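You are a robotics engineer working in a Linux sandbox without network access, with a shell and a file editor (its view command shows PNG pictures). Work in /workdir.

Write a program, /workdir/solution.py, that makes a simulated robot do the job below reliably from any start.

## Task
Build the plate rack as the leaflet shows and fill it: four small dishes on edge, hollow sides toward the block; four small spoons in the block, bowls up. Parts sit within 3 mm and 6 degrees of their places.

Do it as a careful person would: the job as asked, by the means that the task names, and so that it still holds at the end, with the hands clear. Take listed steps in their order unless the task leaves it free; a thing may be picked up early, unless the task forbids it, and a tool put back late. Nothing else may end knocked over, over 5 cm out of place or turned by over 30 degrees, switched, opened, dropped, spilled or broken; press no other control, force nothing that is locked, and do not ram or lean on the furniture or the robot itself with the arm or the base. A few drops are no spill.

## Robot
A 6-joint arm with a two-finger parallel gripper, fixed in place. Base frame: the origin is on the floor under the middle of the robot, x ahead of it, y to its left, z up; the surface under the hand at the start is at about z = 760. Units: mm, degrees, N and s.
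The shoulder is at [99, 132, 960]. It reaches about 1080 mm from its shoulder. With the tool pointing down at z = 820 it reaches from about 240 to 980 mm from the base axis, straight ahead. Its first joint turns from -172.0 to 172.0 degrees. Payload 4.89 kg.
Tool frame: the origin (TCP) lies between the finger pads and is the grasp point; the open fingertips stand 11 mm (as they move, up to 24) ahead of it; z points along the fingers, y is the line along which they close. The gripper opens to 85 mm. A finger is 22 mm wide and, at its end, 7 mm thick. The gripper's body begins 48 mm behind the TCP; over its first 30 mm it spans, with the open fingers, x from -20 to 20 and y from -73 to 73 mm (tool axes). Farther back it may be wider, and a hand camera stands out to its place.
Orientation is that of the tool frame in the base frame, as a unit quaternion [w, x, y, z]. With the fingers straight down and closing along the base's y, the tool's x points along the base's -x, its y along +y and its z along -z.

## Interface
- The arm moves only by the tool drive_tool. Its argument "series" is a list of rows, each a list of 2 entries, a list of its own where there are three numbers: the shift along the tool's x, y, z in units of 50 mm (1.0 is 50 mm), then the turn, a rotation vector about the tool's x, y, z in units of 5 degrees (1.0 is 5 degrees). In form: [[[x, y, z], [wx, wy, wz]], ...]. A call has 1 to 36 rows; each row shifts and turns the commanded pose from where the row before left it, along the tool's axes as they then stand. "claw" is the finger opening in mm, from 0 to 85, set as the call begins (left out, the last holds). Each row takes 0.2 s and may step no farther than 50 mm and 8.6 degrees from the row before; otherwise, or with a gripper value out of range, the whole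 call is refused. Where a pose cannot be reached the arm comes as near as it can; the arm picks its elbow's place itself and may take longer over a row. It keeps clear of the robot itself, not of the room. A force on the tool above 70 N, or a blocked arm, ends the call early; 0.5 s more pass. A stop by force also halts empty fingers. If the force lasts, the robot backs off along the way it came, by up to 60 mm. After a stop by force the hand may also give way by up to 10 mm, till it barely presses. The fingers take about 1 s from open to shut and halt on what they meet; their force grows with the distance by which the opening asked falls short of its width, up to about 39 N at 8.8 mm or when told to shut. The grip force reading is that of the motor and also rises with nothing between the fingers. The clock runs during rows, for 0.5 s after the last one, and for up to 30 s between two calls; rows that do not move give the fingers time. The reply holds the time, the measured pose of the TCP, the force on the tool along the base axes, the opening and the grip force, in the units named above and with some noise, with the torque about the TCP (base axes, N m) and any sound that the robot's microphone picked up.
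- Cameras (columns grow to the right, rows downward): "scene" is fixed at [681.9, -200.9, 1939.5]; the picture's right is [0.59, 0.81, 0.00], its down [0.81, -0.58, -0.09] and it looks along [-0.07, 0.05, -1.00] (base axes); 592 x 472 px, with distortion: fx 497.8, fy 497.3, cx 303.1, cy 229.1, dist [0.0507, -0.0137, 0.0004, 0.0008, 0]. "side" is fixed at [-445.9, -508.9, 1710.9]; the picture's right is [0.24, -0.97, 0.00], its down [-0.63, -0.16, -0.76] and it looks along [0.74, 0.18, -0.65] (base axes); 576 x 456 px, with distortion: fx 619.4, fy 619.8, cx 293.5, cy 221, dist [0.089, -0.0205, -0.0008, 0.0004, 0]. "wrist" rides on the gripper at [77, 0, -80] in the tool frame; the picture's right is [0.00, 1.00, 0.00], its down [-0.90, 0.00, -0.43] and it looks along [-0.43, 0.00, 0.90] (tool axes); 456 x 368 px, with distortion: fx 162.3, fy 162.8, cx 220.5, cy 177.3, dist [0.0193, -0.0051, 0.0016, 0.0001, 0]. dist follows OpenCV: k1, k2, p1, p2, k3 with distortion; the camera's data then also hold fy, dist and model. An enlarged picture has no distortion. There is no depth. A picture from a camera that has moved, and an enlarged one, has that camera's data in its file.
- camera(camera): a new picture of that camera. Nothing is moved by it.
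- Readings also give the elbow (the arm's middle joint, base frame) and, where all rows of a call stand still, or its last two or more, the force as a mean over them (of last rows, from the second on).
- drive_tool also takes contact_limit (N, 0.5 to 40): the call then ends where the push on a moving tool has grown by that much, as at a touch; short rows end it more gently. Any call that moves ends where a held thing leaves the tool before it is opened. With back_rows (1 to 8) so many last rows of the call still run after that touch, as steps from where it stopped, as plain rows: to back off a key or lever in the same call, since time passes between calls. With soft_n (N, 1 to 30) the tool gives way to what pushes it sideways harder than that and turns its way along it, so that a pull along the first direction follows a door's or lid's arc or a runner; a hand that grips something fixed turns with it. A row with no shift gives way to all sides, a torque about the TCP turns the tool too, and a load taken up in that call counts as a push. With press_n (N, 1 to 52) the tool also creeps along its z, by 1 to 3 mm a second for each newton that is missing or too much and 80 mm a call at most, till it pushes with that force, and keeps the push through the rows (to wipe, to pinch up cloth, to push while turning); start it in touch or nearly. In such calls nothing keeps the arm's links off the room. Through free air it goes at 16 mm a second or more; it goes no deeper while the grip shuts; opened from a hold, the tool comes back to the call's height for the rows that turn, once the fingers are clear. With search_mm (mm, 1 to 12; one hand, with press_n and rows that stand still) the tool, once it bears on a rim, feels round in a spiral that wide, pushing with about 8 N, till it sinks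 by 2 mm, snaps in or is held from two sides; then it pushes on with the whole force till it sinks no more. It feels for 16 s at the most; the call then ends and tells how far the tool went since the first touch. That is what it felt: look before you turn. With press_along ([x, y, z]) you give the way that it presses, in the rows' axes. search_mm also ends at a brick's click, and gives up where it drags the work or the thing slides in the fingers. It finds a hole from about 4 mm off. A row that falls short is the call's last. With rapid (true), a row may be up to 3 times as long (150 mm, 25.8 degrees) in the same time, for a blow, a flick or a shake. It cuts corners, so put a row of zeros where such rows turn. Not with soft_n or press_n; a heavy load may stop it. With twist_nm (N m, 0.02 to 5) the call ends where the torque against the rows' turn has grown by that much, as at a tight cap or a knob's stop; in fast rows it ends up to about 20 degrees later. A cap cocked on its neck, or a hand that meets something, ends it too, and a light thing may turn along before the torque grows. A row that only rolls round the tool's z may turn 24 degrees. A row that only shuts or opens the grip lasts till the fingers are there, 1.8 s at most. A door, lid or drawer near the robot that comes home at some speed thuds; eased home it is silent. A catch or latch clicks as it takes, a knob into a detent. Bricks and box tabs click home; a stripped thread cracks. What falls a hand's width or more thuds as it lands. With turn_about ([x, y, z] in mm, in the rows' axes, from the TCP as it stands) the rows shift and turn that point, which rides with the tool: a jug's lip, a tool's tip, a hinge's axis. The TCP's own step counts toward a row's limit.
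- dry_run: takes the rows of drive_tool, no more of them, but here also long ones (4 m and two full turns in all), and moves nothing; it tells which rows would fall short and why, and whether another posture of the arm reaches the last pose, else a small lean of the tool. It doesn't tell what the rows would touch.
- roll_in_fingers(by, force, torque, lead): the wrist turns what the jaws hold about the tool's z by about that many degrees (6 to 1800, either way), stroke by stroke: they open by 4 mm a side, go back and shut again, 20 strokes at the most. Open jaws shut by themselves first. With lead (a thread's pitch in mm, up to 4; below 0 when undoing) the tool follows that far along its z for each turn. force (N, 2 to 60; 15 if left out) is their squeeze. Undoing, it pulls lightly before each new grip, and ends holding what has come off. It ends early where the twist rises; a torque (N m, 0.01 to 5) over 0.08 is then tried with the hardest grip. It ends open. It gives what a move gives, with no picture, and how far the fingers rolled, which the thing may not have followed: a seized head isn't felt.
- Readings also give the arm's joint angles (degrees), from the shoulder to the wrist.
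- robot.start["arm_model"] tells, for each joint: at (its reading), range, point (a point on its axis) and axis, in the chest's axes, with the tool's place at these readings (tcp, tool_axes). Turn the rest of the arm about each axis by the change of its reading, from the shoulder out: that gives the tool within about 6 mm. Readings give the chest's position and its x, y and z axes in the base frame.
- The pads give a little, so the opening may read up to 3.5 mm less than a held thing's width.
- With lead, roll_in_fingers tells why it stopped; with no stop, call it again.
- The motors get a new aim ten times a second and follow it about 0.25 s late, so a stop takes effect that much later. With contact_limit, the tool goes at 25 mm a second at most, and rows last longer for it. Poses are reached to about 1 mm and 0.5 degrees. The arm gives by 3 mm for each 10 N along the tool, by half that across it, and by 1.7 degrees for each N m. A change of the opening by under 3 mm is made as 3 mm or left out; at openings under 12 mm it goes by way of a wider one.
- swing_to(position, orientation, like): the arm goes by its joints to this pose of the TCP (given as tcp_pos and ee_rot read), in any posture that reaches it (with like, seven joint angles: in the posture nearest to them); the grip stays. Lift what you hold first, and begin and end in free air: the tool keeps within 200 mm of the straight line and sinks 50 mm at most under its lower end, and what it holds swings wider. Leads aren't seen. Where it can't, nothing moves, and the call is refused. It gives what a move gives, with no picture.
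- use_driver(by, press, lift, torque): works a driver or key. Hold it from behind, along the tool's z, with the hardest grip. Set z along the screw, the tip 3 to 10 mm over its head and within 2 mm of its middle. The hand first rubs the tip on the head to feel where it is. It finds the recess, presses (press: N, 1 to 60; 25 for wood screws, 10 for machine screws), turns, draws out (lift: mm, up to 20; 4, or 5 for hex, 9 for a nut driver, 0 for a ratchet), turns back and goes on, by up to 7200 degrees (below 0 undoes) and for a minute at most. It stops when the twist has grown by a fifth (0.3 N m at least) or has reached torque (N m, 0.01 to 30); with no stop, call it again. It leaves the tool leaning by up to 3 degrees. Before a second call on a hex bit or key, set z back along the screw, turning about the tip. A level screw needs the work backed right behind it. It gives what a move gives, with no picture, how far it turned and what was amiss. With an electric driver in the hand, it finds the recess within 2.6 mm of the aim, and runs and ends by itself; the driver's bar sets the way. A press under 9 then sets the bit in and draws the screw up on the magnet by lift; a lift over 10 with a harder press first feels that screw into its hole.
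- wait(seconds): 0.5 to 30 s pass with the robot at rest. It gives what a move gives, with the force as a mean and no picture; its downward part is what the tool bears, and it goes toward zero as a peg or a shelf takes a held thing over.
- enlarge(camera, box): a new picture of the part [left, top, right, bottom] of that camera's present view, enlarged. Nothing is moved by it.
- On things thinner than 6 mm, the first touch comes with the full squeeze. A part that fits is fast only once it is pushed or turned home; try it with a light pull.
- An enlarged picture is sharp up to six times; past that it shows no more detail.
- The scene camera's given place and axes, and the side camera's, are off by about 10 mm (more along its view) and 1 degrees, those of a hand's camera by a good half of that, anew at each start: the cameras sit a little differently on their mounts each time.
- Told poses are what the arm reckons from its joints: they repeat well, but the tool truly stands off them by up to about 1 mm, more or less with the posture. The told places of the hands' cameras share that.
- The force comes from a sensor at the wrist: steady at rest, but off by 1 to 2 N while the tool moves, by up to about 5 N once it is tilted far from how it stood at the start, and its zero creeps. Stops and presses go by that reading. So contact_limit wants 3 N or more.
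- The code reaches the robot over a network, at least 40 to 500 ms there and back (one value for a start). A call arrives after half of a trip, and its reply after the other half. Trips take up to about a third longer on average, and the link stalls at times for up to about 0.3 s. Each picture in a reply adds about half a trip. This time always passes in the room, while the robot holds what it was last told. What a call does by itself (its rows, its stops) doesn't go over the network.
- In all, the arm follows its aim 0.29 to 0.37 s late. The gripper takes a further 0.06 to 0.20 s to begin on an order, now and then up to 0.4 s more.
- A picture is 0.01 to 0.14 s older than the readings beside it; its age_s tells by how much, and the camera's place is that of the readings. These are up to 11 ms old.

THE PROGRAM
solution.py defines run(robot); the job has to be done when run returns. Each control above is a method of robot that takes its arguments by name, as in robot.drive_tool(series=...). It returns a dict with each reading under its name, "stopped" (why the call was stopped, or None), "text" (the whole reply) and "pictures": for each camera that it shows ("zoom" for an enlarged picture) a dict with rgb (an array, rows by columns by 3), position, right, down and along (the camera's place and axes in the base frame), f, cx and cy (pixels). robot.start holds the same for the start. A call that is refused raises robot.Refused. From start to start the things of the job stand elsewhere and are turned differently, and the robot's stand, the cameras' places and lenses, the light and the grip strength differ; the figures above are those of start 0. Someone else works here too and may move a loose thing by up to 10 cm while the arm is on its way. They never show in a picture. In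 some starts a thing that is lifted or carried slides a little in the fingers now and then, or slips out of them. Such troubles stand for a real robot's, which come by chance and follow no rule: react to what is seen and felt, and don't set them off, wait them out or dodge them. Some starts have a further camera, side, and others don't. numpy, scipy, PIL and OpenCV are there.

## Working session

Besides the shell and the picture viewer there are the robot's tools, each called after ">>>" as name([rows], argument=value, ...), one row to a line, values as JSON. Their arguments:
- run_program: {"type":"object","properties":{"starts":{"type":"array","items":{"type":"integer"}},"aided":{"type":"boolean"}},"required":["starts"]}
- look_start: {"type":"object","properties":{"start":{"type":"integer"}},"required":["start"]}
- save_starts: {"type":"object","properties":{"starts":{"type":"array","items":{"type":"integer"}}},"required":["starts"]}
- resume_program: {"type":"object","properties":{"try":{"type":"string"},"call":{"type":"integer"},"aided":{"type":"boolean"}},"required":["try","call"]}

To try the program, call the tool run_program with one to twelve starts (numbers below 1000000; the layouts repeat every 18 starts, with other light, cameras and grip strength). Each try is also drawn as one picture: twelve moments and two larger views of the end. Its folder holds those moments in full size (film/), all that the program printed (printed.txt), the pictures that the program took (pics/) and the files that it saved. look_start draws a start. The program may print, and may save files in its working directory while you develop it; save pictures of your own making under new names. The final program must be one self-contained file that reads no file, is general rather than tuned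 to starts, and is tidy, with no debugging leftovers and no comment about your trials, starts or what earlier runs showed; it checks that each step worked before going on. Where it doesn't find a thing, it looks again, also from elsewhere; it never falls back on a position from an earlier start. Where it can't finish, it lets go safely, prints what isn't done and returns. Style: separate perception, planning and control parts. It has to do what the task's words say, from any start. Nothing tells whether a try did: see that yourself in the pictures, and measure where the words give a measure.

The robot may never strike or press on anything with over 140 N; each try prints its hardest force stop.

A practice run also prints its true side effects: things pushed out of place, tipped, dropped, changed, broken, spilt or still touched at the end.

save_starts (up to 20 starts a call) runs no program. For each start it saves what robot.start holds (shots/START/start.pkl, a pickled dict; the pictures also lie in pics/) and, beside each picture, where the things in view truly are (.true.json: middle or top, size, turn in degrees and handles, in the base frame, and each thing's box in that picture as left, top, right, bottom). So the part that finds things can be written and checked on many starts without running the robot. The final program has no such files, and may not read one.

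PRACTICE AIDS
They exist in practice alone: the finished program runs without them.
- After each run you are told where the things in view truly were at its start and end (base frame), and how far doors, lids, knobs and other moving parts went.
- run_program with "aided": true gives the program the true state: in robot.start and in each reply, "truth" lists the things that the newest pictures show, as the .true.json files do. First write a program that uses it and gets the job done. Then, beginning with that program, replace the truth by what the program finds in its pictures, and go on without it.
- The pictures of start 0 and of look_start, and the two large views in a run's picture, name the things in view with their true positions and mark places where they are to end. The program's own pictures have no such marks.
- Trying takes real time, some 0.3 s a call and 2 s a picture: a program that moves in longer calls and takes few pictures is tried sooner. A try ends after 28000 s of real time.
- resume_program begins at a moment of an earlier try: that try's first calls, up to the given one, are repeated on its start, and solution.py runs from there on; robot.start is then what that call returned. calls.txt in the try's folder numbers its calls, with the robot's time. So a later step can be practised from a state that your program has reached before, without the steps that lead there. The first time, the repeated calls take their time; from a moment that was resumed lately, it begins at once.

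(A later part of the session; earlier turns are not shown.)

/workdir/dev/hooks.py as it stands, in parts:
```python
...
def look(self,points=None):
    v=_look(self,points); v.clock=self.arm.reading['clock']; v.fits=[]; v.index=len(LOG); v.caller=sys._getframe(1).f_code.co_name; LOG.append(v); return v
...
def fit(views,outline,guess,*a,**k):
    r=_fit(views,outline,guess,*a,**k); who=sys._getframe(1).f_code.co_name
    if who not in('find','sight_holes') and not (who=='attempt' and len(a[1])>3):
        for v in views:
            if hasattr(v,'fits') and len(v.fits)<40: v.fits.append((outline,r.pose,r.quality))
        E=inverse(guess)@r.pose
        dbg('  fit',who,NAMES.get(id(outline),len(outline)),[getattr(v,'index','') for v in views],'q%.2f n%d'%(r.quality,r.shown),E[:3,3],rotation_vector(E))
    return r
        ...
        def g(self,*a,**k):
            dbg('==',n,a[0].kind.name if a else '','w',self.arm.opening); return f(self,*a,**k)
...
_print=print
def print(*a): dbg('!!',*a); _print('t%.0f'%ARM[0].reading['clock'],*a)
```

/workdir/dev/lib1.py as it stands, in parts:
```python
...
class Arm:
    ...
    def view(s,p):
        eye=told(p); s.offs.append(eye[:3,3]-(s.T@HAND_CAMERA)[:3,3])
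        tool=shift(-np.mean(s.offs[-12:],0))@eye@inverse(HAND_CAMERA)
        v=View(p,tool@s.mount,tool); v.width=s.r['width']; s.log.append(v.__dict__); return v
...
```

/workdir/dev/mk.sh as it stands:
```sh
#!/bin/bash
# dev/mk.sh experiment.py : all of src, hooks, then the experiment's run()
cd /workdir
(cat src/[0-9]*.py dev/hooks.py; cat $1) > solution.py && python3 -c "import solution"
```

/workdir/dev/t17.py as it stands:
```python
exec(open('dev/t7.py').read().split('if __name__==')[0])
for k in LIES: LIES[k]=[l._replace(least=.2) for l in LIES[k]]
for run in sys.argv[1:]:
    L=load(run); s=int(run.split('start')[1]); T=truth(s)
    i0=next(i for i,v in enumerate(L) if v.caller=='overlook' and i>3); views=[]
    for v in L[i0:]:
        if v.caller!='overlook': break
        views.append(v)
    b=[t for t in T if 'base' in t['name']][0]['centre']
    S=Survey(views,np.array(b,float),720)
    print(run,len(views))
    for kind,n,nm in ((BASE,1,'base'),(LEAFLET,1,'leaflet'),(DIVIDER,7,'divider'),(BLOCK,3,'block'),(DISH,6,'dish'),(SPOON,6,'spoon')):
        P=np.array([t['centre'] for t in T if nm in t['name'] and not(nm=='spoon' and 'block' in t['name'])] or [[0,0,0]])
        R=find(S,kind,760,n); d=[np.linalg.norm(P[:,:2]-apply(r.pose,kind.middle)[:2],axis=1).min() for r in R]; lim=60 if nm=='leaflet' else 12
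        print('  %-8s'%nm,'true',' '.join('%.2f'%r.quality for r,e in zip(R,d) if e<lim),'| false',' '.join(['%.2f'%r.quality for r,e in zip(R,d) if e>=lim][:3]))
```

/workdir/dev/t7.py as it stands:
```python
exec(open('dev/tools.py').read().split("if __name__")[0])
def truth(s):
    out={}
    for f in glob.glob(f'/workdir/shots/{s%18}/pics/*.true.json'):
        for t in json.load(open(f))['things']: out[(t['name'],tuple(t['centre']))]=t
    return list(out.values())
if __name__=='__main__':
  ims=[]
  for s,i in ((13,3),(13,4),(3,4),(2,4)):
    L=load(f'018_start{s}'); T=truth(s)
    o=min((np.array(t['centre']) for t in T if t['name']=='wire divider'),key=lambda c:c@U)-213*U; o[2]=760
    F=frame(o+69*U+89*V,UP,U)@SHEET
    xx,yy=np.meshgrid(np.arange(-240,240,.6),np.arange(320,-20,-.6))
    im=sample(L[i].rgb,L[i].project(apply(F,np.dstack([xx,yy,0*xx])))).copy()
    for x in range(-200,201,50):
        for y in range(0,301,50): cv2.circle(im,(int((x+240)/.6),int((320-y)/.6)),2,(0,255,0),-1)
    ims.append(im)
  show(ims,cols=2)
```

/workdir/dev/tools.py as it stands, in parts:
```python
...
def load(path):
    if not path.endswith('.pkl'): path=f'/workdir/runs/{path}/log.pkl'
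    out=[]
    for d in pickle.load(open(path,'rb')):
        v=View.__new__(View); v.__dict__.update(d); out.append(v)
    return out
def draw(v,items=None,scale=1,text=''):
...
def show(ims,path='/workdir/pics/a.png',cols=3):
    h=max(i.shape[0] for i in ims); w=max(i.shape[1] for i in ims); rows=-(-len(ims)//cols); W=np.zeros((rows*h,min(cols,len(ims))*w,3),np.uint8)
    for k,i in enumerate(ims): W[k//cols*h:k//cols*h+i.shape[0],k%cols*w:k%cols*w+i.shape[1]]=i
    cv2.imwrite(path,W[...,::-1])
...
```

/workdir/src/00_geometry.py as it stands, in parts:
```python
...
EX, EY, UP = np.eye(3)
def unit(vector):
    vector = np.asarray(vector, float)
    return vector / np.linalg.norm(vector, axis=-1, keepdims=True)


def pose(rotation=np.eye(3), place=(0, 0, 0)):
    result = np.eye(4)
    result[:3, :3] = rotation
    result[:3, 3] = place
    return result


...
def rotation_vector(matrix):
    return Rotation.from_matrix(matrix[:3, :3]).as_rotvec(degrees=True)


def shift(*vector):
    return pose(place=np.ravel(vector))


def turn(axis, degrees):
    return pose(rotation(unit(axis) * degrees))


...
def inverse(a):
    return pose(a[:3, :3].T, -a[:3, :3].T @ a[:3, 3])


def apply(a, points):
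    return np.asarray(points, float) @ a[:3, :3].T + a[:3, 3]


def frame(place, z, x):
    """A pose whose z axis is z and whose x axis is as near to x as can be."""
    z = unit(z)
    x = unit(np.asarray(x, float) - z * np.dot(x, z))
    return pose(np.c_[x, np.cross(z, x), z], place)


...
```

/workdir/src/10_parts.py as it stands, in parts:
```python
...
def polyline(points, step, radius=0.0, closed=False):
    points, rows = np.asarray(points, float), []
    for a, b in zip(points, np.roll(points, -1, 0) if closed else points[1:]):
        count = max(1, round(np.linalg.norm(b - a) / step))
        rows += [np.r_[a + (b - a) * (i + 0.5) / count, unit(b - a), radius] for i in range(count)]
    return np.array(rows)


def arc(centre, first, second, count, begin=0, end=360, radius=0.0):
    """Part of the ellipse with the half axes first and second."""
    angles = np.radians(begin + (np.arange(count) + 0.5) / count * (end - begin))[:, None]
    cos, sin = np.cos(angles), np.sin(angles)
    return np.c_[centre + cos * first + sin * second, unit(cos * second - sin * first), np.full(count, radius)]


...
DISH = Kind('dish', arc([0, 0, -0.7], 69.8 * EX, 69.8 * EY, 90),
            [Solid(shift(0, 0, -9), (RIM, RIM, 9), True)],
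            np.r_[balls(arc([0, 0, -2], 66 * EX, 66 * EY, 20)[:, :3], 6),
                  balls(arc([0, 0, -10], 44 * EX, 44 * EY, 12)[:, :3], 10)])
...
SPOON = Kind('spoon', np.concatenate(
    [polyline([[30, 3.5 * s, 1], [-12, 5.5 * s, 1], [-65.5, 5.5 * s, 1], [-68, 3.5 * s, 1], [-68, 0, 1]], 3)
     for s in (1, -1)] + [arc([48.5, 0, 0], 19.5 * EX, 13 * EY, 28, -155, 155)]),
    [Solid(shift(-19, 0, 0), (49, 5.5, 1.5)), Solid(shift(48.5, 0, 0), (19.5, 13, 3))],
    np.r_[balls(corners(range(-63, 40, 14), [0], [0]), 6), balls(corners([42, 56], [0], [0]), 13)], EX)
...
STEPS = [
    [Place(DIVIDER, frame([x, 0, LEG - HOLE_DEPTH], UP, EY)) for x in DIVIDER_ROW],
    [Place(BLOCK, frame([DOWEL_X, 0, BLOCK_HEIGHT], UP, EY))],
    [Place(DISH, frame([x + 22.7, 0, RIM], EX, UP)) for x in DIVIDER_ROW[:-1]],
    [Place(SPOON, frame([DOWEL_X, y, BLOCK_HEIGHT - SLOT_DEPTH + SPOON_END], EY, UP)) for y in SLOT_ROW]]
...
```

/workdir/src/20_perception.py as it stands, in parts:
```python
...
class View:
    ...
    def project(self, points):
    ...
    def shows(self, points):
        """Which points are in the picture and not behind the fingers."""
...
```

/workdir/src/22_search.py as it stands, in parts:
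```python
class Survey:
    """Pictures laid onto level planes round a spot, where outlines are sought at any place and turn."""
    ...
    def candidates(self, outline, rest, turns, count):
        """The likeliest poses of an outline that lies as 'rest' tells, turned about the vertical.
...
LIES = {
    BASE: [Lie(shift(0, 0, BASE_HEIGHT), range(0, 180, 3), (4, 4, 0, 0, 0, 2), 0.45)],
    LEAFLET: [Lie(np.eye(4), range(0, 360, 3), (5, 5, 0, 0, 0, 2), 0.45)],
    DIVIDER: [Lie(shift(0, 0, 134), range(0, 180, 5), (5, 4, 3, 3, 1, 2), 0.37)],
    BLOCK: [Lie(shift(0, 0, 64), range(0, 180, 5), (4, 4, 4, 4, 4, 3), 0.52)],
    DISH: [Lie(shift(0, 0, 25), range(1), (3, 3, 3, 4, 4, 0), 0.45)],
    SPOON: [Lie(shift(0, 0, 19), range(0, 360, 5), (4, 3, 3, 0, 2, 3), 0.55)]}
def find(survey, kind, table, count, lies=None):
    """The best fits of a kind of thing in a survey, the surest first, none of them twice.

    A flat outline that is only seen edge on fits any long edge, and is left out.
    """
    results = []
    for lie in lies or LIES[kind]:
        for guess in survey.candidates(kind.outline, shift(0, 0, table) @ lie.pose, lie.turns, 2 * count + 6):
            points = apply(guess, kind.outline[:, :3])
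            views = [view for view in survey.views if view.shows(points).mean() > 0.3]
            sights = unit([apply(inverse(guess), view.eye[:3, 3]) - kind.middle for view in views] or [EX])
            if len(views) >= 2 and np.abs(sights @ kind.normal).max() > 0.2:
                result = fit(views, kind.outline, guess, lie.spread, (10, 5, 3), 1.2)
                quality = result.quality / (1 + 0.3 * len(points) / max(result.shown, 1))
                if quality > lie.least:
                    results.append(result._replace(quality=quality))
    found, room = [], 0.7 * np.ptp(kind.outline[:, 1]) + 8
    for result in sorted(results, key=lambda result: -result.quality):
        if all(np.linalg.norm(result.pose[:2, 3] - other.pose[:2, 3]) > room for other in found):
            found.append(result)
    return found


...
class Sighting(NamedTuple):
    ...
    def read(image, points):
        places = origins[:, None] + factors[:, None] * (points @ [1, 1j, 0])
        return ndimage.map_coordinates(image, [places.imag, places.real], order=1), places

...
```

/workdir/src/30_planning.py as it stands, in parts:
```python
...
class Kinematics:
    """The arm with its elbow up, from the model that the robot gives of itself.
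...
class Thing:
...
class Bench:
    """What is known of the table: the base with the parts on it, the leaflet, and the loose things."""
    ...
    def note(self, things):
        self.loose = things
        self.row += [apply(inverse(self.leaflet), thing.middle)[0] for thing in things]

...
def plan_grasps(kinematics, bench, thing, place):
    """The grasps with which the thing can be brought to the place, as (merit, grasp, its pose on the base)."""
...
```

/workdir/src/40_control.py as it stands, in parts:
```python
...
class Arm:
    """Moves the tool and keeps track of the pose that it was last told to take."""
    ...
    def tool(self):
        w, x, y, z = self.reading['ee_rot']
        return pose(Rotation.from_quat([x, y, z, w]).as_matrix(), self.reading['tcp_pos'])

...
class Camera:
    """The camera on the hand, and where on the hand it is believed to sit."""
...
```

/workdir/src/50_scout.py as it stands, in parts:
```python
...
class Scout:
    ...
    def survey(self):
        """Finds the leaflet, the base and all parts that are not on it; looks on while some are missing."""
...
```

```bash
cd /workdir; python3 dev/tools.py 023_start3 1.0 118 119 120 127 134 158 164 159; awk '/pick spoon/{p=1} p' runs/023_start12/debug.txt | grep  "load\|!!\|==\|creep.*F\|sight_rack" | cut -c1-130 | head -70
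```

```text
t876 == pick spoon w 12.9
t896   creep True [ 1.51 -1.24  1.82] rot [-0.11 -0.07 -0.2 ] F [1.7, -1.6, 1.2]
t903 == deliver spoon w 10.5
t910   fit sight_rack 128 [110] q0.78 n108 [-0.04 -0.28  0.  ] [0.   0.   0.15]
t910   load q0.64 [-0.16  0.41  0.06] [-0.28 -0.61  0.15]
t914   creep True [-0.31  0.56  1.16] rot [0.06 0.14 0.18] F [-0.7, 1.7, 2.5]
t922   creep True [-0.21 -0.04 -0.14] rot [0.06 0.14 0.18] F [-0.4, 1.1, 2.9]
t922 == release spoon w 10.5
t926 == pick spoon w 19.7
t948   creep True [-0.21 -0.12  0.15] rot [ 0.27 -0.37 -0.14] F [2.0, -1.3, 1.3]
t956 == deliver spoon w 10.9
t962   fit sight_rack 128 [116] q0.71 n128 [ 0.15 -0.31  0.  ] [0.   0.   0.29]
t962   load q0.61 [-0.15  0.39  0.08] [-0.22 -0.52  0.12]
t967   creep True [-0.13  0.1   1.29] rot [ 0.17 -0.41  0.15] F [-0.3, 2.1, 2.2]
t973   creep False [-0.03 -0.2  39.79] rot [0.02 0.04 0.28] F [-0.3, 1.8, 2.7]
t980   creep True [ 0.13 -0.03 -1.01] rot [0.02 0.04 0.28] F [-0.3, 1.7, 2.3]
t980 == release spoon w 10.5
t984 == pick spoon w 19.7
t1006   creep True [ 0.73 -0.35  0.76] rot [-0.09  0.15 -0.29] F [2.4, -1.1, 1.4]
t1013 == deliver spoon w 10.5
t1020   fit sight_rack 128 [122] q0.64 n128 [ 0.02 -0.59  0.  ] [0.   0.   0.32]
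t1020   load q0.81 [ 0.81 -0.12  0.36] [  0.13 -23.23  -0.05]
t1030   creep True [-0.16  0.35  1.06] rot [0.03 0.03 0.13] F [-0.5, 0.8, 0.7]
t1041   creep False [ 0.64 -0.35 36.86] rot [-0.12 -0.06  0.08] F [-0.5, 1.3, 0.9]
t1052   creep False [-0.8  -0.48 29.96] rot [0.19 0.09 0.04] F [-2.1, 3.3, 2.4]
t1064   creep False [ 0.28 -0.73 32.66] rot [ 0.04  0.   -0.01] F [-0.9, 1.3, 1.6]
t1076   creep False [ 0.11  0.39 33.06] rot [ 0.04  0.   -0.01] F [-1.0, 1.6, 1.9]
t1087   creep False [-0.63  0.1  32.66] rot [ 0.04  0.   -0.01] F [-0.9, 1.8, 1.5]
t1087 !! Spoon: it does not go in.
t1087 == recover  w 10.5
t1110 == deliver spoon w 10.5
t1115   fit sight_rack 128 [129] q0.39 n116 [0.53 0.41 0.  ] [0.   0.   0.18]
t1115 !! Spoon: the base has moved.
t1115 == recover  w 10.5
t1138 == deliver spoon w 10.5
t1143   fit sight_rack 128 [135] q0.40 n116 [0.36 0.08 0.  ] [0.   0.   0.14]
t1143 !! Spoon: the base has moved.
t1143 == recover  w 10.5
t1184   creep False [-0.4  0.5  2.8] rot [ 0.11 -0.16 -0.2 ] F [1.7, -0.8, 3.4]
t1236 == pick spoon w 85.3
t1264   creep True [ 0.5  -0.38  1.06] rot [-0.01 -0.13 -0.02] F [2.3, -1.3, 1.4]
t1271 == deliver spoon w 10.5
t1278   fit sight_rack 128 [158] q0.65 n128 [ 0.11 -0.4   0.  ] [0.   0.   0.45]
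t1278   load q0.58 [-0.37  0.23  0.03] [-0.14 -1.3   0.07]
t1283   creep True [ 1.14  0.22 -0.66] rot [ 0.02 -0.2   0.04] F [-0.5, 1.9, 2.5]
t1291   creep False [ 0.34 -0.28 40.04] rot [ 0.06 -0.21 -0.06] F [0.2, 1.9, 2.6]
t1298   creep False [ 0.6  -0.01 39.74] rot [ 0.05  0.18 -0.  ] F [-0.3, 2.0, 2.7]
t1309   creep False [ 0.58 -0.76 39.54] rot [-0.14 -0.03 -0.05] F [-0.1, 1.8, 2.1]
t1320   creep False [ 0.21 -0.64 38.44] rot [ 0.16 -0.14  0.06] F [-0.1, 2.0, 3.0]
t1327   creep False [ 0.37 -0.12 37.84] rot [ 0.28 -0.14  0.13] F [-0.1, 1.5, 2.8]
t1327 !! Spoon: it does not go in.
t1327 == recover  w 10.5
t1351 == deliver spoon w 10.5
t1356   fit sight_rack 128 [165] q0.59 n128 [ 0.   -0.15  0.  ] [0.   0.   0.37]
t1356   load q0.67 [-0.02 -0.04 -0.02] [ 0.   -0.19  0.01]
t1361   creep True [0.08 0.31 0.24] rot [ 0.07  0.21 -0.21] F [0.1, 1.1, 2.2]
t1366   creep False [ 0.68  0.31 37.14] rot [-0.15  0.02 -0.15] F [-0.2, 1.9, 2.2]
t1372   creep False [-0.26 -0.31 36.04] rot [ 0.11 -0.19 -0.03] F [0.1, 1.2, 2.6]
t1383   creep False [-0.48  0.24 34.94] rot [-0.01 -0.11  0.07] F [0.2, 1.4, 2.4]
t1392   creep False [ 0.05 -0.35 33.24] rot [-0.11 -0.07  0.04] F [-0.2, 1.5, 2.6]
t1400   creep False [-0.39  0.47 25.34] rot [-0.15 -0.06  0.14] F [-2.5, 1.4, 3.7]
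t1400 !! Spoon: it does not go in.
t1400 == recover  w 10.5
t1424 == deliver spoon w 10.5
t1430   fit sight_rack 128 [172] q0.56 n128 [0.15 0.65 0.  ] [0.   0.   0.09]
t1430   load q0.78 [-0.36 -0.   -2.24] [-0.01 15.5   0.01]
t1437   creep True [0.18 0.51 4.9 ] rot [ 2.04  2.25 -0.14] F [0.0, 2.3, 3.0]
t1449   creep False [ 0.18  0.51 48.9 ] rot [ 2.    2.27 -0.05] F [0.0, 1.7, 3.2]
t1463   creep False [ 0.34 -0.21 62.4 ] rot [ 0.36  0.96 -0.19] F [0.1, 1.5, 3.0]
t1476   creep False [ 0.72 -0.47 80.4 ] rot [ 0.48  0.54 -0.17] F [-0.2, 1.0, 3.6]
```

View /workdir/pics/a.png

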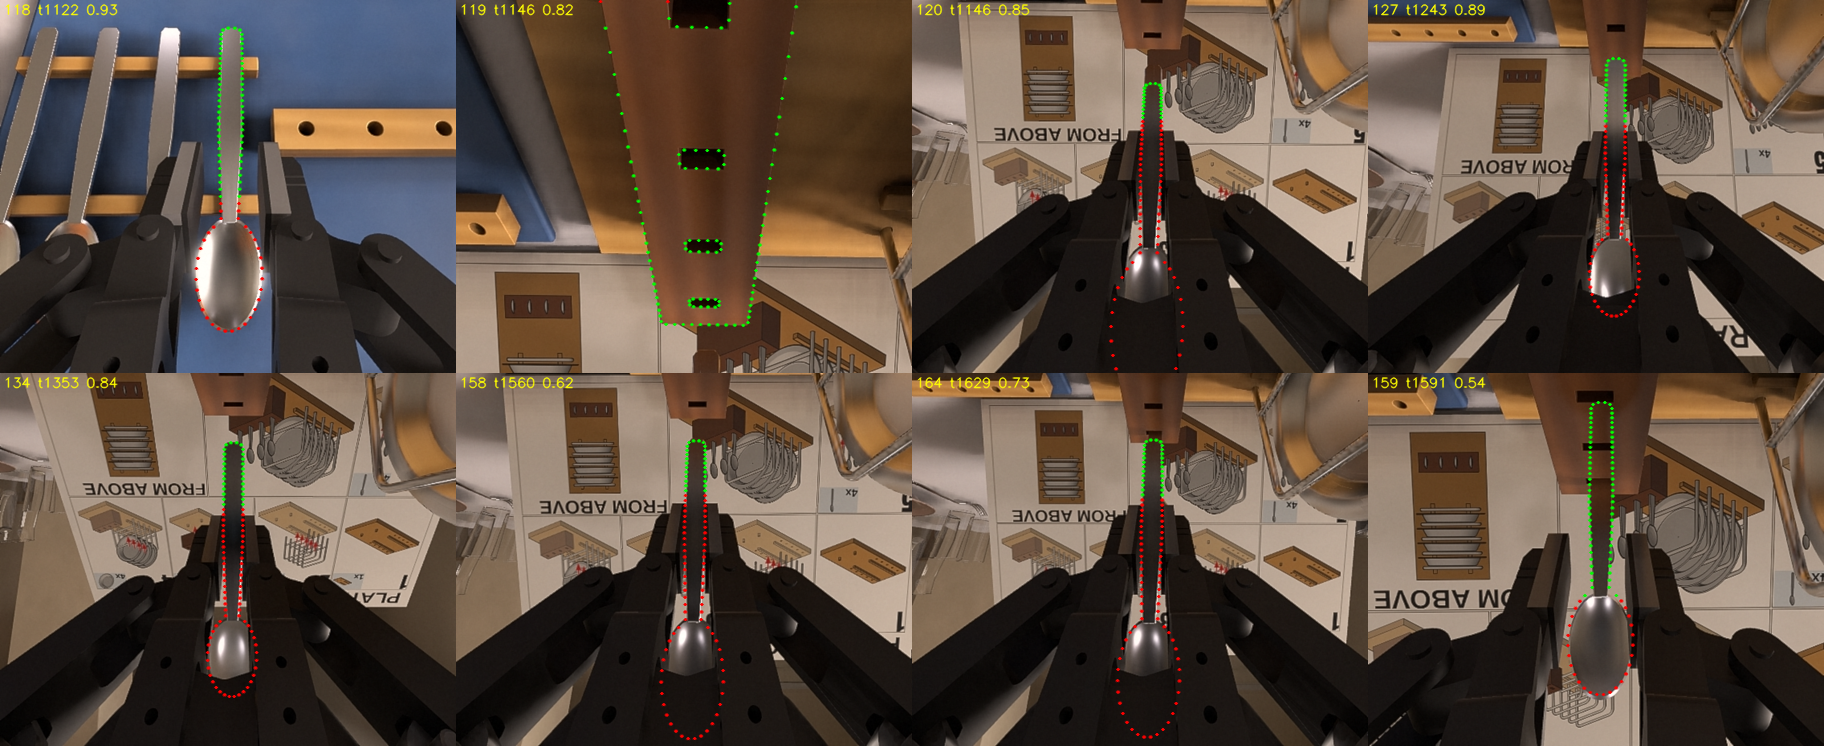

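```bash
cd /workdir; grep "find dish\|no route\|dry run" runs/023_start9/debug.txt | cut -c1-160 | head -12; grep -B4 -A12 "a block has moved" runs/023_start3/debug.txt | cut -c1-150; grep "find divider" runs/023_start12/debug.txt | cut -c1-200;  cat > dev/t20.py <<'E'
exec(open('dev/t7.py').read().split('if __name__==')[0])
def bench_of(s):
    T=truth(s); b=Bench(); g=lambda n:[t for t in T if t['name']==n]
    o=min((np.array(t['centre']) for t in g('wire divider')),key=lambda c:c@U)-213*U; o[2]=760
    t=g('plate rack base')[0]; b.base=shift(*t['centre'][:2],780)@turn(UP,t['turn'] if 'turn' in t else t['yaw'])
    b.leaflet=frame(o+60*U+86*V,UP,U)
    b.note([Thing(DISH,shift(*t['centre'][:2],785)) for t in g('small steel dish')])
    return b
if __name__=='__main__':
  print(truth(9)[0].keys())
  for s in range(18):
    K=Kinematics(pickle.load(open(f'shots/{s}/start.pkl','rb'))); b=bench_of(s); b.built={p:p.pose for p in STEPS[0]+STEPS[1]}
    far=max(b.loose,key=lambda t:np.hypot(*t.pose[:2,3])); b.loose=[far]
    P=plan_grasps(K,b,far,STEPS[2][3]); print(s,far.pose[:2,3],int(np.hypot(*(far.pose[:3,3]-K.foot)[:2])),len(P),'%.0f'%(P[0][0] if P else -99))
E
python3 dev/t20.py
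```

```text
t87   find dish 1.6s 0.81(911,54,786) 0.79(804,-71,785) 0.77(932,-178,784)
t121   find dish 2.5s 0.81(911,54,786) 0.80(804,-71,785) 0.77(932,-178,784)
t154   find dish 3.1s 0.82(911,54,786) 0.80(804,-71,785) 0.78(932,-178,784)
t830   find dish 1.3s 
t856   find dish 2.1s 
t882   find dish 2.2s 
t954   find dish 1.2s 
t979   find dish 2.0s 
t1006   find dish 2.2s 
t1077   find dish 1.4s 
t1103   find dish 1.9s 
t1129   find dish 2.5s 
t627   fit sees divider [67] q0.64 n61 [-0.18 -3.54 -1.18] [ 1.09 -0.96 -0.4 ]
t627 == pick block w 14.1
t636   fit inspect block [68, 69] q0.93 n256 [ 0.78  0.9  -0.12] [-0.55  0.04 -0.2 ]
t642   fit confirm block [70] q0.04 n96 [ 0.21 -0.11  0.08] [-0.    0.01 -0.  ]
t642 !! Block: a block has moved.
t642 == recover  w 58.0
t647 grip 68 [ 346.7 -246.7  862. ] F [-0.11, 0.17, 0.94] w 68.0  
t665   find rack 0.9s 0.74(545,-234,779) 0.48(453,-326,779)
t675   fit fit_rack 128 [74] q0.66 n128 [ 0.41 -0.35  0.  ] [ 0.    0.   -0.01]
t675   fit fit_rack 128 [75] q0.79 n128 [-0.15 -0.35  0.  ] [ 0.    0.   -0.07]
t732   find block 1.9s 0.85(394,-195,818)
t732   find dish 1.8s 0.82(696,-1,785) 0.77(839,-145,783) 0.76(811,117,785) 0.69(988,-34,782)
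t732   find spoon 2.6s 0.78(248,-463,779) 0.77(203,-509,779) 0.77(225,-486,779) 0.72(180,-531,780)
t732 == pick block w 84.7
t748   fit inspect block [90, 91] q0.93 n256 [-0.03  0.04  0.33] [ 0.05 -0.15 -0.05]
t755   fit confirm block [92] q0.96 n94 [-0.23  0.13  0.46] [ 0.   -0.09  0.06]
t762   creep True [-0.23 -0.07 -0.5 ] rot [-0.03  0.05 -0.12] F [0.4, 0.7, 1.3]
t96   find divider 2.0s 0.53(388,-227,895) 0.52(300,-479,891) 0.52(277,-502,892) 0.52(231,-547,892) 0.48(413,-197,891) 0.45(256,-519,896) 0.44(321,-455,892)
t279   find divider 2.2s 0.50(532,-176,891) 0.49(389,-227,892) 0.47(321,-457,893) 0.46(229,-547,891) 0.46(298,-479,892) 0.45(252,-524,891) 0.37(225,-441,891)
dict_keys(['name', 'centre', 'size', 'yaw', 'tilt', 'foot_top_z', 'box'])
0 [1042.   26.] 982 5 18
1 [995.   7.] 934 11 18
2 [1005.   10.] 945 9 18
3 [986. -35.] 926 5 18
4 [1085.  -74.] 1027 4 18
5 [1048. -105.] 993 4 18
6 [938. -48.] 879 6 18
7 [1025.  -77.] 967 5 18
8 [1053.   85.] 996 8 17
9 [1120.  -12.] 1060 3 18
10 [924. -37.] 864 6 20
11 [1046.   17.] 986 8 18
12 [890. -91.] 834 6 20
13 [1101.  -14.] 1041 8 18
14 [1008.   22.] 948 6 18
15 [1071.  -59.] 1012 8 18
16 [1028. -126.] 976 5 18
17 [1003.  -38.] 943 7 18
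```

```bash
cd /workdir; cat > dev/t21.py <<'E'
exec(open('dev/t7.py').read().split('if __name__==')[0])
L=load('023_start9'); i0=next(i for i,v in enumerate(L) if v.caller=='overlook' and i>3); views=L[i0:i0+28]
P=shift(1120,-12,785); pts=apply(P,DISH.outline[:,:3])
vs=[v for v in views if v.shows(pts).mean()>.1]; print([(v.index,'%.2f'%v.shows(pts).mean()) for v in vs])
S=Survey(views,np.array([686,-304.]),720)
for g in S.candidates(DISH.outline,shift(0,0,785),range(1),18): print(g[:2,3],end=' ')
r=fit(vs,DISH.outline,P,LIES[DISH][0].spread,(10,5,3),1.2); print(r)
show([draw(v,[(DISH.outline,r.pose)],1) for v in vs[:4]],cols=4)
E
python3 dev/t21.py
```

```text
[(17, '1.00'), (18, '1.00'), (19, '1.00'), (31, '0.60'), (32, '1.00'), (33, '1.00')]
[806.  -71.5] [911.  56.] [ 933.5 -179. ] [1113.5  -21.5] [ 621. -169.] [1048.5 -779. ] [ 543.5 -474. ] [ 513.5 -474. ] [ 481. -504.] [ 531. -484.] [1081.   -31.5] [ 528.5 -459. ] [ 638.5 -381.5] [ 318.5 -539. ] [ 756. -259.] [ 366.  -581.5] [ 596.  -366.5] [ 773.5 -241.5] Fit(pose=array([[   0.99,   -0.01,    0.12, 1125.74],
       [  -0.01,    0.99,    0.14,  -11.72],
       [  -0.12,   -0.14,    0.98,  781.09],
       [   0.  ,    0.  ,    0.  ,    1.  ]]), quality=np.float64(0.7011807361158239), shown=506)
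```

View /workdir/pics/a.png

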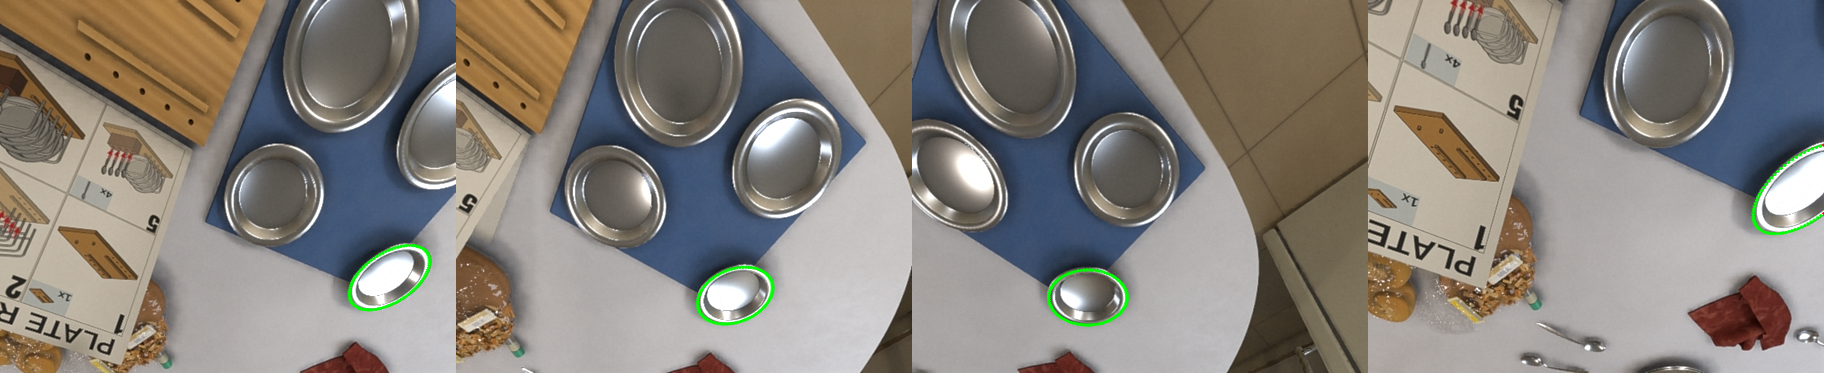

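```bash
cd /workdir; python3 - <<'E'
def sub(p,a,b):
    s=open(p).read(); assert a in s,(p,a); open(p,'w').write(s.replace(a,b))
P='src/22_search.py'
sub(P,'''            views = [view for view in survey.views if view.shows(points).mean() > 0.3]
            sights = unit([apply(inverse(guess), view.eye[:3, 3]) - kind.middle for view in views] or [EX])
            if len(views) >= 2 and np.abs(sights @ kind.normal).max() > 0.2:
                result = fit(views, kind.outline, guess, lie.spread, (10, 5, 3), 1.2)
''','''            views = [view for view in survey.views if view.shows(points).mean() > 0.3
                     and abs(unit(apply(inverse(guess), view.eye[:3, 3]) - kind.middle) @ kind.normal) > 0.11]
            if len(views) >= 2:
                result = fit(views, kind.outline, guess, lie.spread, (2 * lie.spread[0] + 2, 5, 3), 1.2)
''')
sub(P,"A flat outline that is only seen edge on fits any long edge, and is left out.","Pictures that show an outline edge on are left out: there it fits any long edge.")
sub(P,"(3, 3, 3, 4, 4, 0), 0.45)","(8, 8, 4, 6, 6, 0), 0.48)")
sub(P,"(5, 4, 3, 3, 1, 2), 0.37)","(4, 4, 3, 3, 1, 2), 0.35)")
E
python3 dev/t17.py 022_start12 022_start3 022_start6 022_start9 023_start12 023_start9 023_start3 | grep -v "base\|leaflet"; python3 - <<'E'
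exec(open('/workdir/dev/tools.py').read().split("if __name__")[0])
ims=[]
for run,idx in (('023_start3',(118,120,158,164)),('023_start12',(111,159))):
    L=load(run)
    for i in idx:
        v=L[i]; P=v.fits[-1][1]; print(v.caller,v.focal,v.size)
        c=v.project(apply(P,[32,0,0])).astype(int); im=draw(v,[(SPOON.outline,P)],5); ims.append(im[max(c[1]*5-180,0):c[1]*5+260,c[0]*5-160:c[0]*5+160])
show(ims,cols=6)
E
```

```text
022_start12 14
  divider  true 0.51 0.51 0.48 0.48 0.41 | false 0.39 0.36 0.27
  block    true 0.74 | false 0.29 0.27 0.24
  dish     true 0.73 0.70 0.69 0.68 | false 0.32 0.31 0.24
  spoon    true 0.70 0.69 0.68 0.67 | false 0.39 0.34 0.28
022_start3 14
  divider  true 0.55 0.51 0.50 0.50 0.49 | false 0.33
  block    true 0.75 | false 0.34 0.33 0.33
  dish     true 0.74 0.71 0.71 0.70 | false 0.37 0.35 0.27
  spoon    true 0.75 0.74 0.72 0.71 | false 0.46 0.42 0.35
022_start6 14
  divider  true 0.52 0.49 0.48 0.47 0.40 | false 0.26 0.23 0.21
  block    true 0.83 | false 0.35 0.34 0.27
  dish     true 0.80 0.78 0.72 0.71 | false 0.33 0.32 0.26
  spoon    true 0.76 0.75 0.74 0.72 | false 0.34 0.23
022_start9 28
  divider  true 0.49 0.48 0.46 0.45 0.42 | false 0.20
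  block    true 0.81 | false 0.31 0.28 0.25
  dish     true 0.83 0.82 0.81 0.68 | false 0.32 0.27 0.25
  spoon    true 0.78 0.77 0.76 0.76 | false 0.34 0.31 0.29
023_start12 14
  divider  true 0.53 0.51 0.51 0.50 0.42 | false 0.36 0.34 0.28
  block    true 0.75 | false 0.27 0.27 0.22
  dish     true 0.72 0.71 0.69 0.69 | false 0.31 0.30 0.25
  spoon    true 0.71 0.70 0.68 0.68 | false 0.33 0.26 0.26
023_start9 28
  divider  true 0.49 0.45 0.44 0.44 0.42 | false 
  block    true 0.79 | false 0.31 0.28 0.25
  dish     true 0.82 0.80 0.78 0.67 | false 0.33 0.29 0.25
  spoon    true 0.75 0.75 0.74 0.73 | false 0.35 0.32 0.29
023_start3 14
  divider  true 0.53 0.50 0.50 0.49 0.49 | false 0.37
  block    true 0.74 | false 0.35 0.35 0.32
  dish     true 0.74 0.72 0.71 0.70 | false 0.35 0.35 0.28
  spoon    true 0.73 0.73 0.72 0.72 | false 0.45 0.42 0.39
confirm [339.3 339.3] [456 373]
check_load [235.1 235.1] [456 373]
check_load [235.4 235.4] [456 373]
check_load [233.8 233.8] [456 373]
check_load [237.5 237.5] [456 373]
check_load [238. 238.] [456 373]
```

View /workdir/pics/a.png

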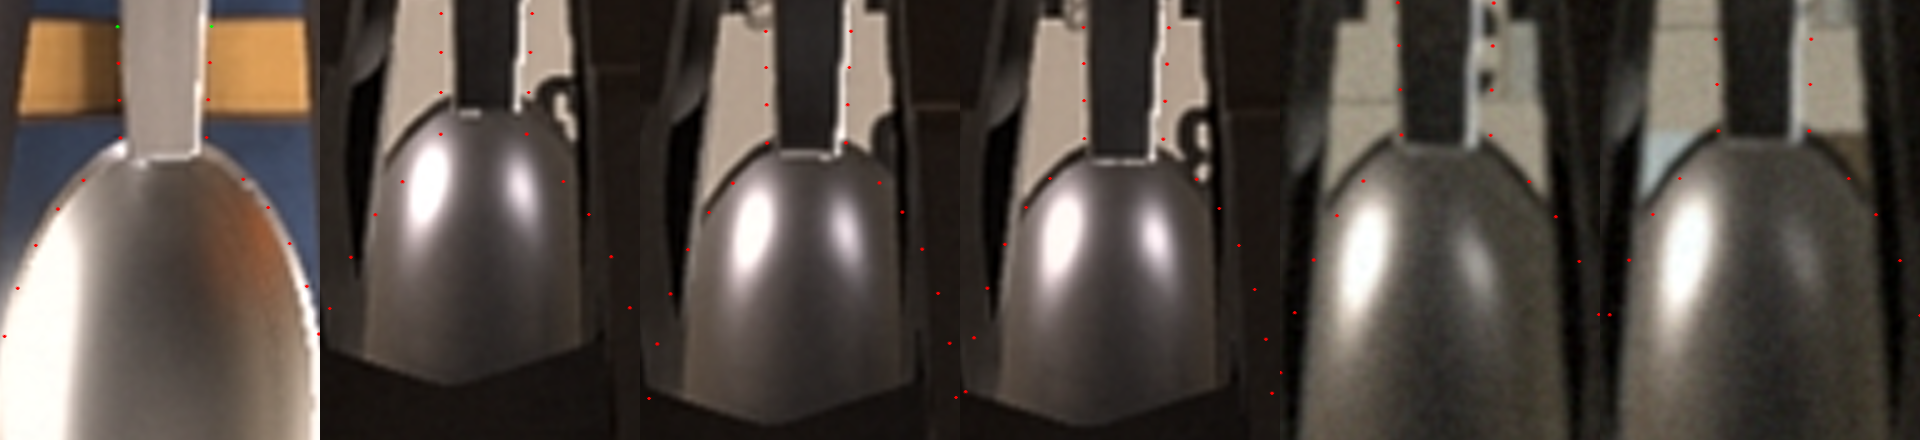

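```bash
cd /workdir; cat > dev/t22.py <<'E'
exec(open('/workdir/dev/tools.py').read().split("if __name__")[0])
import copy
def bare(v): v=copy.copy(v); v.tool=None; return v
parts={'tip':(polyline([[-68,3.5,1],[-68,-3.5,1]],.8),(1,0,1,0,0,0)),
 'neck':(polyline([[31,2.5,1],[31,-2.5,1]],.6),(1,0,1,0,0,0)),
 'shoulder':(np.r_[arc([48.5,0,0],19.5*EX,13*EY,8,135,160),arc([48.5,0,0],19.5*EX,13*EY,8,-160,-135)],(1,.3,1,0,0,0)),
 'sides':(np.r_[arc([48.5,0,0],19.5*EX,13*EY,8,70,110)],(0,1,0,0,0,0)),
 'sides2':(np.r_[arc([48.5,0,0],19.5*EX,13*EY,8,-110,-70)],(0,1,0,0,0,0)),
 'end':(np.r_[arc([48.5,0,0],19.5*EX,13*EY,12,-30,30)],(1,.3,1,0,0,0))}
for run in ('023_start3','023_start12'):
    L=load(run)
    for v in L:
        if v.caller=='confirm' and len(v.fits[0][0])==len(SPOON.outline):
            vs=[bare(x) for x in L[v.index-2:v.index+1]]; P=fit(vs,SPOON.outline,v.fits[0][1],(1,1,1,1,1,1),(2,1),.3).pose; s='%d z%.1f %s'%(v.index,P[2,3],rotation_vector(inverse(frame([0,0,0],UP,P[:3,0]))@P)[:2])
            for n,(o,sp) in parts.items():
                r=fit(vs,o,P,sp,(2.5,1.2),.25); s+=' %s%s'%(n,(inverse(P)@r.pose)[:3,3][np.array(sp[:3])==1].round(1))
            print(s)
E
python3 dev/t22.py
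```

```text
118 z780.3 [-0.86 -0.86] tip[0.4 0.7] neck[-0.7 -0.3] shoulder[-0.8  0.5] sides[0.1] sides2[-0.1] end[ 0.2 -0.3]
156 z780.3 [-0.76 -0.92] tip[0.8 1.4] neck[-0.7 -0.3] shoulder[-0.9  0.3] sides[0.1] sides2[-0.1] end[-0.   0.2]
162 z780.2 [-0.84 -0.83] tip[0.3 0.4] neck[-0.6 -0.2] shoulder[-0.9  0.1] sides[0.1] sides2[-0.1] end[ 0.3 -0.5]
168 z780.0 [-0.64 -0.71] tip[0.2 0.5] neck[-0.8 -0.1] shoulder[-0.9  0.7] sides[0.1] sides2[-0.] end[0.1 0. ]
174 z780.0 [-0.35 -0.57] tip[-0.1  0.2] neck[-1.5 -0.1] shoulder[-1.2 -0.2] sides[0.1] sides2[0.] end[ 0.2 -0.3]
109 z781.3 [-0.41 -0.66] tip[0.3 0.4] neck[-0.6 -0. ] shoulder[-1.2 -0.1] sides[0.3] sides2[-0.1] end[-0. -0.]
115 z780.1 [ 0.24 -0.95] tip[0.1 1. ] neck[-0.2  0.5] shoulder[-1.2 -0.3] sides[0.2] sides2[-0.1] end[ 0.3 -0.1]
121 z780.5 [-0.33 -0.48] tip[0.5 1.5] neck[-0.9 -1.1] shoulder[-1.4  0.2] sides[0.4] sides2[-0.1] end[-0.2  0.7]
157 z780.6 [-0.31 -0.59] tip[0.2 0.9] neck[-0.6  0. ] shoulder[-1.4  0. ] sides[0.4] sides2[-0.] end[-0.   0.6]
195 z781.1 [-0.65 -0.38] tip[0.2 0.5] neck[-0.8  0.3] shoulder[-1.5  0.3] sides[0.4] sides2[-0.] end[-0.2  0.6]
220 z780.5 [ 0.13 -0.69] tip[0.  1.1] neck[-1.7 -0.5] shoulder[-1.4  0.1] sides[0.3] sides2[-0.] end[0.  0.7]
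```

```bash
cd /workdir; cat > dev/t23.py <<'E'
exec(open('/workdir/dev/t7.py').read().split("if __name__==")[0])
import copy
print([ (t['centre'],t['size'],t['tilt']) for t in truth(3) if 'steel spoon' in t['name']][:2])
def bare(v): v=copy.copy(v); v.tool=None; return v
H=np.concatenate([polyline([[30, 3.5 * s, 1], [-12, 5.5 * s, 1], [-65.5, 5.5 * s, 1], [-68, 3.5 * s, 1], [-68, 0, 1]], 2) for s in (1, -1)])
Bo=arc([48,0,0],20*EX,13*EY,50,-155,155)
for run in ('023_start3','023_start12'):
    L=load(run)
    for v in L:
        if v.caller=='confirm' and len(v.fits[0][0])==len(SPOON.outline):
            vs=[bare(x) for x in L[v.index-2:v.index+1]]; P=v.fits[0][1]; P=frame(P[:3,3],UP,P[:3,0])
            A=fit(vs,H,P,(1,1,1,0,2,1),(2,1),.3); Q=frame(apply(A.pose,[-19,0,0]),UP,A.pose[:3,0])@shift(19,0,0); B=fit(vs,Bo,Q,(1,1,1,0,0,0),(2,1),.3)
            s='%d handle z%.1f pitch %.2f q%.2f| bowl %s q%.2f'%(v.index,Q[2,3],rotation_vector(inverse(Q)@A.pose)[1],A.quality,(inverse(Q)@B.pose)[:3,3],B.quality)
            for n,o in (('tip',polyline([[-68,3.5,1],[-68,-3.5,1]],.8)),('neck',polyline([[30.3,2.5,1],[30.3,-2.5,1]],.6)),('sh',np.r_[arc([48,0,0],20*EX,13*EY,8,135,160),arc([48,0,0],20*EX,13*EY,8,-160,-135)])):
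                s+=' %s %.2f'%(n,(inverse(Q)@fit(vs[2:],o,Q,(1,0,0,0,0,0),(2.5,1.2),.25).pose)[0,3])
            print(s)
E
python3 dev/t23.py
```

```text
[([248.0, -464.0, 778.0], [26.0, 136.0, 6.0], 0), ([225.0, -487.0, 778.0], [26.0, 136.0, 6.0], 0)]
118 handle z779.9 pitch -0.18 q0.80| bowl [-0.17 -0.02  1.14] q0.79 tip -0.01 neck -0.35 sh -0.44
156 handle z779.9 pitch -0.18 q0.76| bowl [-0.26 -0.07  1.27] q0.78 tip -0.18 neck -0.39 sh -0.62
162 handle z779.9 pitch -0.26 q0.83| bowl [-0.05  0.02  1.04] q0.75 tip 0.10 neck -0.25 sh -0.36
168 handle z779.7 pitch -0.16 q0.84| bowl [-0.15  0.07  1.05] q0.74 tip -0.03 neck -0.30 sh -0.60
174 handle z779.6 pitch -0.04 q0.84| bowl [-0.06  0.1   1.05] q0.75 tip 0.06 neck -1.03 sh -0.43
109 handle z781.0 pitch -0.04 q0.75| bowl [-0.44 -0.07  1.23] q0.67 tip -0.03 neck -0.27 sh -0.69
115 handle z779.6 pitch -0.07 q0.73| bowl [ 0.2  -0.04  1.52] q0.59 tip -0.37 neck 0.43 sh -0.35
121 handle z780.2 pitch 0.08 q0.68| bowl [-0.42 -0.05  1.18] q0.59 tip -0.78 neck -0.39 sh -1.05
157 handle z780.2 pitch 0.19 q0.72| bowl [-0.21 -0.07  1.35] q0.57 tip -0.50 neck -0.09 sh -0.82
195 handle z781.0 pitch 0.16 q0.75| bowl [-0.61 -0.04  1.07] q0.60 tip -0.45 neck -0.52 sh -1.04
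220 handle z780.0 pitch -0.04 q0.67| bowl [0.02 0.07 1.35] q0.53 tip -0.76 neck 0.15 sh -0.70
```

```bash
cd /workdir; for s in 3 9 12; do echo $s; awk '/== deliver divider/{p=1} /== (release|recover)/{p=0} p' runs/023_start$s/debug.txt | grep "creep\|load\|==\|fit_rack" | cut -c1-110 | sed 's/ F .*//; s/  */ /g' | awk '/==/{n=0} {n++} n>5||n==3||n==4||n==1' ; done | head -90
```

```text
3
t188 == deliver divider w 5.5
t198 fit fit_rack 208 [29] q0.67 n157 [0.26 0.26 0. ] [0. 0. 0.14]
t198 load q0.43 [-0.84 0.21 0.03] [-1.19 -0.16 0.03]
t210 creep True [ 0.56 -0.27 1.79] rot [-0.05 0.14 0.08]
t252 == deliver divider w 5.5
t262 fit fit_rack 192 [36] q0.71 n178 [0.37 0.31 0. ] [ 0. 0. -0.08]
t262 load q0.55 [-0.07 0.22 0.09] [0.12 0.4 0.07]
t279 creep False [ 0.15 -0.24 15.77] rot [-0.04 0.18 0.11]
t291 creep False [ 0.49 0.42 15.57] rot [ 0.07 -0.13 0.03]
t303 creep False [ 0.01 -0.21 15.47] rot [-0.09 0.06 0.03]
t316 creep False [ 0.01 0.02 15.47] rot [-0.09 0.08 0.13]
t326 creep False [ 0.79 -0.2 15.37] rot [ 0. -0.25 -0.1 ]
t356 == deliver divider w 5.5
t370 fit fit_rack 192 [44] q0.78 n181 [-0.53 -0.09 0. ] [ 0. 0. -0.]
t370 load q0.59 [-0.09 0.08 0.01] [ 0.01 0.14 -0.01]
t387 creep True [0.17 0.32 1.36] rot [ 0.09 -0.1 -0.21]
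t422 == deliver divider w 5.5
t432 fit fit_rack 176 [51] q0.62 n166 [-0.4 -0.02 0. ] [ 0. 0. -0.06]
t432 load q0.57 [-0.45 0.17 0.06] [0.15 0.63 0.06]
t450 creep False [ 0.24 0.65 15.59] rot [-0.08 0.08 -0.3 ]
t464 creep True [-0.42 -0.38 1.99] rot [-0.07 0.09 -0.2 ]
t503 == deliver divider w 5.5
t513 fit fit_rack 160 [58] q0.76 n148 [-0.43 0.15 0. ] [ 0. 0. -0.08]
t513 load q0.59 [-0.16 0.04 -0.02] [0.01 1.03 0. ]
t530 creep False [-0.06 -0.04 16.53] rot [-0.37 0.01 0.44]
t543 creep False [ 0.39 0.02 15.43] rot [ 0.09 -0.02 -0.09]
t550 creep True [-0.1 -0.01 1.93] rot [-0.05 -0.08 -0.06]
t587 == deliver divider w 5.5
t597 fit fit_rack 144 [65] q0.74 n134 [-0.44 -0.14 0. ] [ 0. 0. -0.08]
t597 load q0.56 [-0.51 0.04 0.01] [0.07 0.2 0.01]
t613 creep False [ 0.46 -0.3 15.98] rot [-0.02 0.03 -0.23]
t622 creep True [-0.9 0.76 1.48] rot [-0.12 0.07 -0.23]
9
t228 == deliver divider w 5.5
t236 fit fit_rack 208 [43] q0.67 n201 [ 0.53 -0.12 0. ] [0. 0. 0.05]
t236 load q0.63 [ 0.14 0.1 -0.02] [-0.06 0.52 0.07]
t250 creep False [-0.1 0.12 15.82] rot [-0.05 -0.02 0.05]
t260 creep False [ 0.14 0.48 15.72] rot [ 0.06 -0.06 0.04]
t270 creep False [ 0.15 -0.15 15.82] rot [0.12 0.04 0.07]
t280 creep False [-0.24 -0.33 15.82] rot [0.12 0.04 0.07]
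t290 creep True [0.03 0.36 1.72] rot [0.12 0.04 0.07]
t324 == deliver divider w 5.5
t332 fit fit_rack 192 [50] q0.66 n186 [0.47 0.14 0. ] [0. 0. 0.05]
t332 load q0.57 [-0.01 0.1 0.04] [ 0.06 -0.09 0.07]
t345 creep True [-0.34 0.06 2.61] rot [0.39 0.13 0.24]
t376 == deliver divider w 5.5
t384 fit fit_rack 176 [57] q0.70 n166 [0.54 0.04 0. ] [0. 0. 0.03]
t384 load q0.59 [-0.15 0.11 0.04] [-0.07 -0.13 0.07]
t397 creep True [-0.57 -0.36 2.84] rot [-0.01 -0.04 0.02]
t427 == deliver divider w 5.5
t435 fit fit_rack 160 [64] q0.75 n154 [0.2 0.11 0. ] [ 0. 0. -0.01]
t435 load q0.54 [-0.16 0.05 0. ] [-0.09 -0.01 0.04]
t449 creep True [ 0.02 -0.47 1.92] rot [ 0.07 -0.03 0.12]
t484 == deliver divider w 5.5
t492 fit fit_rack 144 [71] q0.77 n138 [0.54 0.23 0. ] [0. 0. 0.01]
t492 load q0.59 [-0.01 0.03 0.02] [ 0.02 -0.2 0.04]
t505 creep True [-0.19 0.29 2.94] rot [ 0.06 -0.15 0.39]
12
t173 == deliver divider w 5.4
t183 fit fit_rack 208 [29] q0.70 n205 [ 0.2 -0.65 0. ] [ 0. 0. -0.02]
t183 load q0.56 [ 0.2 -0.01 -0.03] [-0.09 0.53 0.01]
t192 creep True [ 0.4 -0.07 1.73] rot [-0.13 0.05 -0.02]
t312 == deliver divider w 5.4
t321 fit fit_rack 192 [57] q0.67 n189 [ 0.89 -0.4 0. ] [0. 0. 0.03]
t321 load q0.48 [ 0.03 -0.02 0.01] [-0.08 0.39 0.01]
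t336 creep True [-0.36 0.62 2.43] rot [ 0.17 -0.21 -0.18]
t370 == deliver divider w 5.4
t378 fit fit_rack 176 [64] q0.67 n174 [ 0.94 -0.1 0. ] [ 0. 0. -0.]
t378 load q0.47 [-0.03 0.08 -0.01] [-0.1 -0.1 -0. ]
t391 creep False [ 0.08 -0.13 16.94] rot [-0.02 -0.07 -0.04]
t398 creep True [-0.35 0.55 2.04] rot [-0.08 0.1 0.06]
t429 == deliver divider w 5.4
t438 fit fit_rack 160 [71] q0.70 n157 [ 0.82 -0.03 0. ] [ 0. 0. -0.01]
t438 load q0.49 [ 0.26 -0.02 -0.01] [-0.14 0.37 0.01]
t453 creep False [-0.38 -0.69 14.89] rot [ 0.16 -0.08 -0.01]
t464 creep False [-0.32 0.19 14.89] rot [-0.33 -0.03 -0.01]
t476 creep True [ 0.25 -0.77 1.09] rot [-0.05 0.35 -0.05]
t512 == deliver divider w 5.4
t521 fit fit_rack 144 [78] q0.70 n141 [ 0.73 -0. 0. ] [0. 0. 0.03]
t521 load q0.53 [-0.46 -0.06 0.01] [-0.13 0.15 0.02]
t531 creep True [-0.03 0.46 2.11] rot [-0.13 0.11 0.04]
```

```bash
cd /workdir; grep -n "" runs/023_start3/calls.txt | awk -F'[ :]+' '$0 ~ / 27[0-9](\.| )/' | cut -c1-170 | head -8;  grep -n "" runs/023_start9/calls.txt | awk -F'[ :]+' '$0 ~ / (249|250)(\.| )/' | cut -c1-170 | head -4; grep -n "" runs/023_start12/calls.txt | awk -F'[ :]+' '$0 ~ / (452|453)(\.| )/' | cut -c1-170 | head -4; cat > dev/e14.py <<'E'
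def run(robot):
    a=Arm(robot); z0=a.tool[:3,3].copy(); down=(a.tool[:3,:3].T@-UP).tolist()
    r=robot.drive_tool(series=[[[0,0,0],[0,0,0]]]*2,press_n=8,search_mm=3,press_along=down)
    _print(r['text'][:900]); _print(np.array(r['tcp_pos'])-z0)
    a.reading=r; c=Camera(a); v=c.look(); cv2.imwrite('after.png',v.rgb[...,::-1])
E
dev/mk.sh dev/e14.py
```

```text
148:148 271.2 s drive_tool
149:149 272.6 s drive_tool
150:150 273.9 s drive_tool
151:151 275.7 s drive_tool
152:152 277.4 s drive_tool
153:153 278.7 s drive_tool
155:155 249.7 s drive_tool
156:156 250.7 s drive_tool
300:300 452.0 s drive_tool
301:301 453.1 s drive_tool
```

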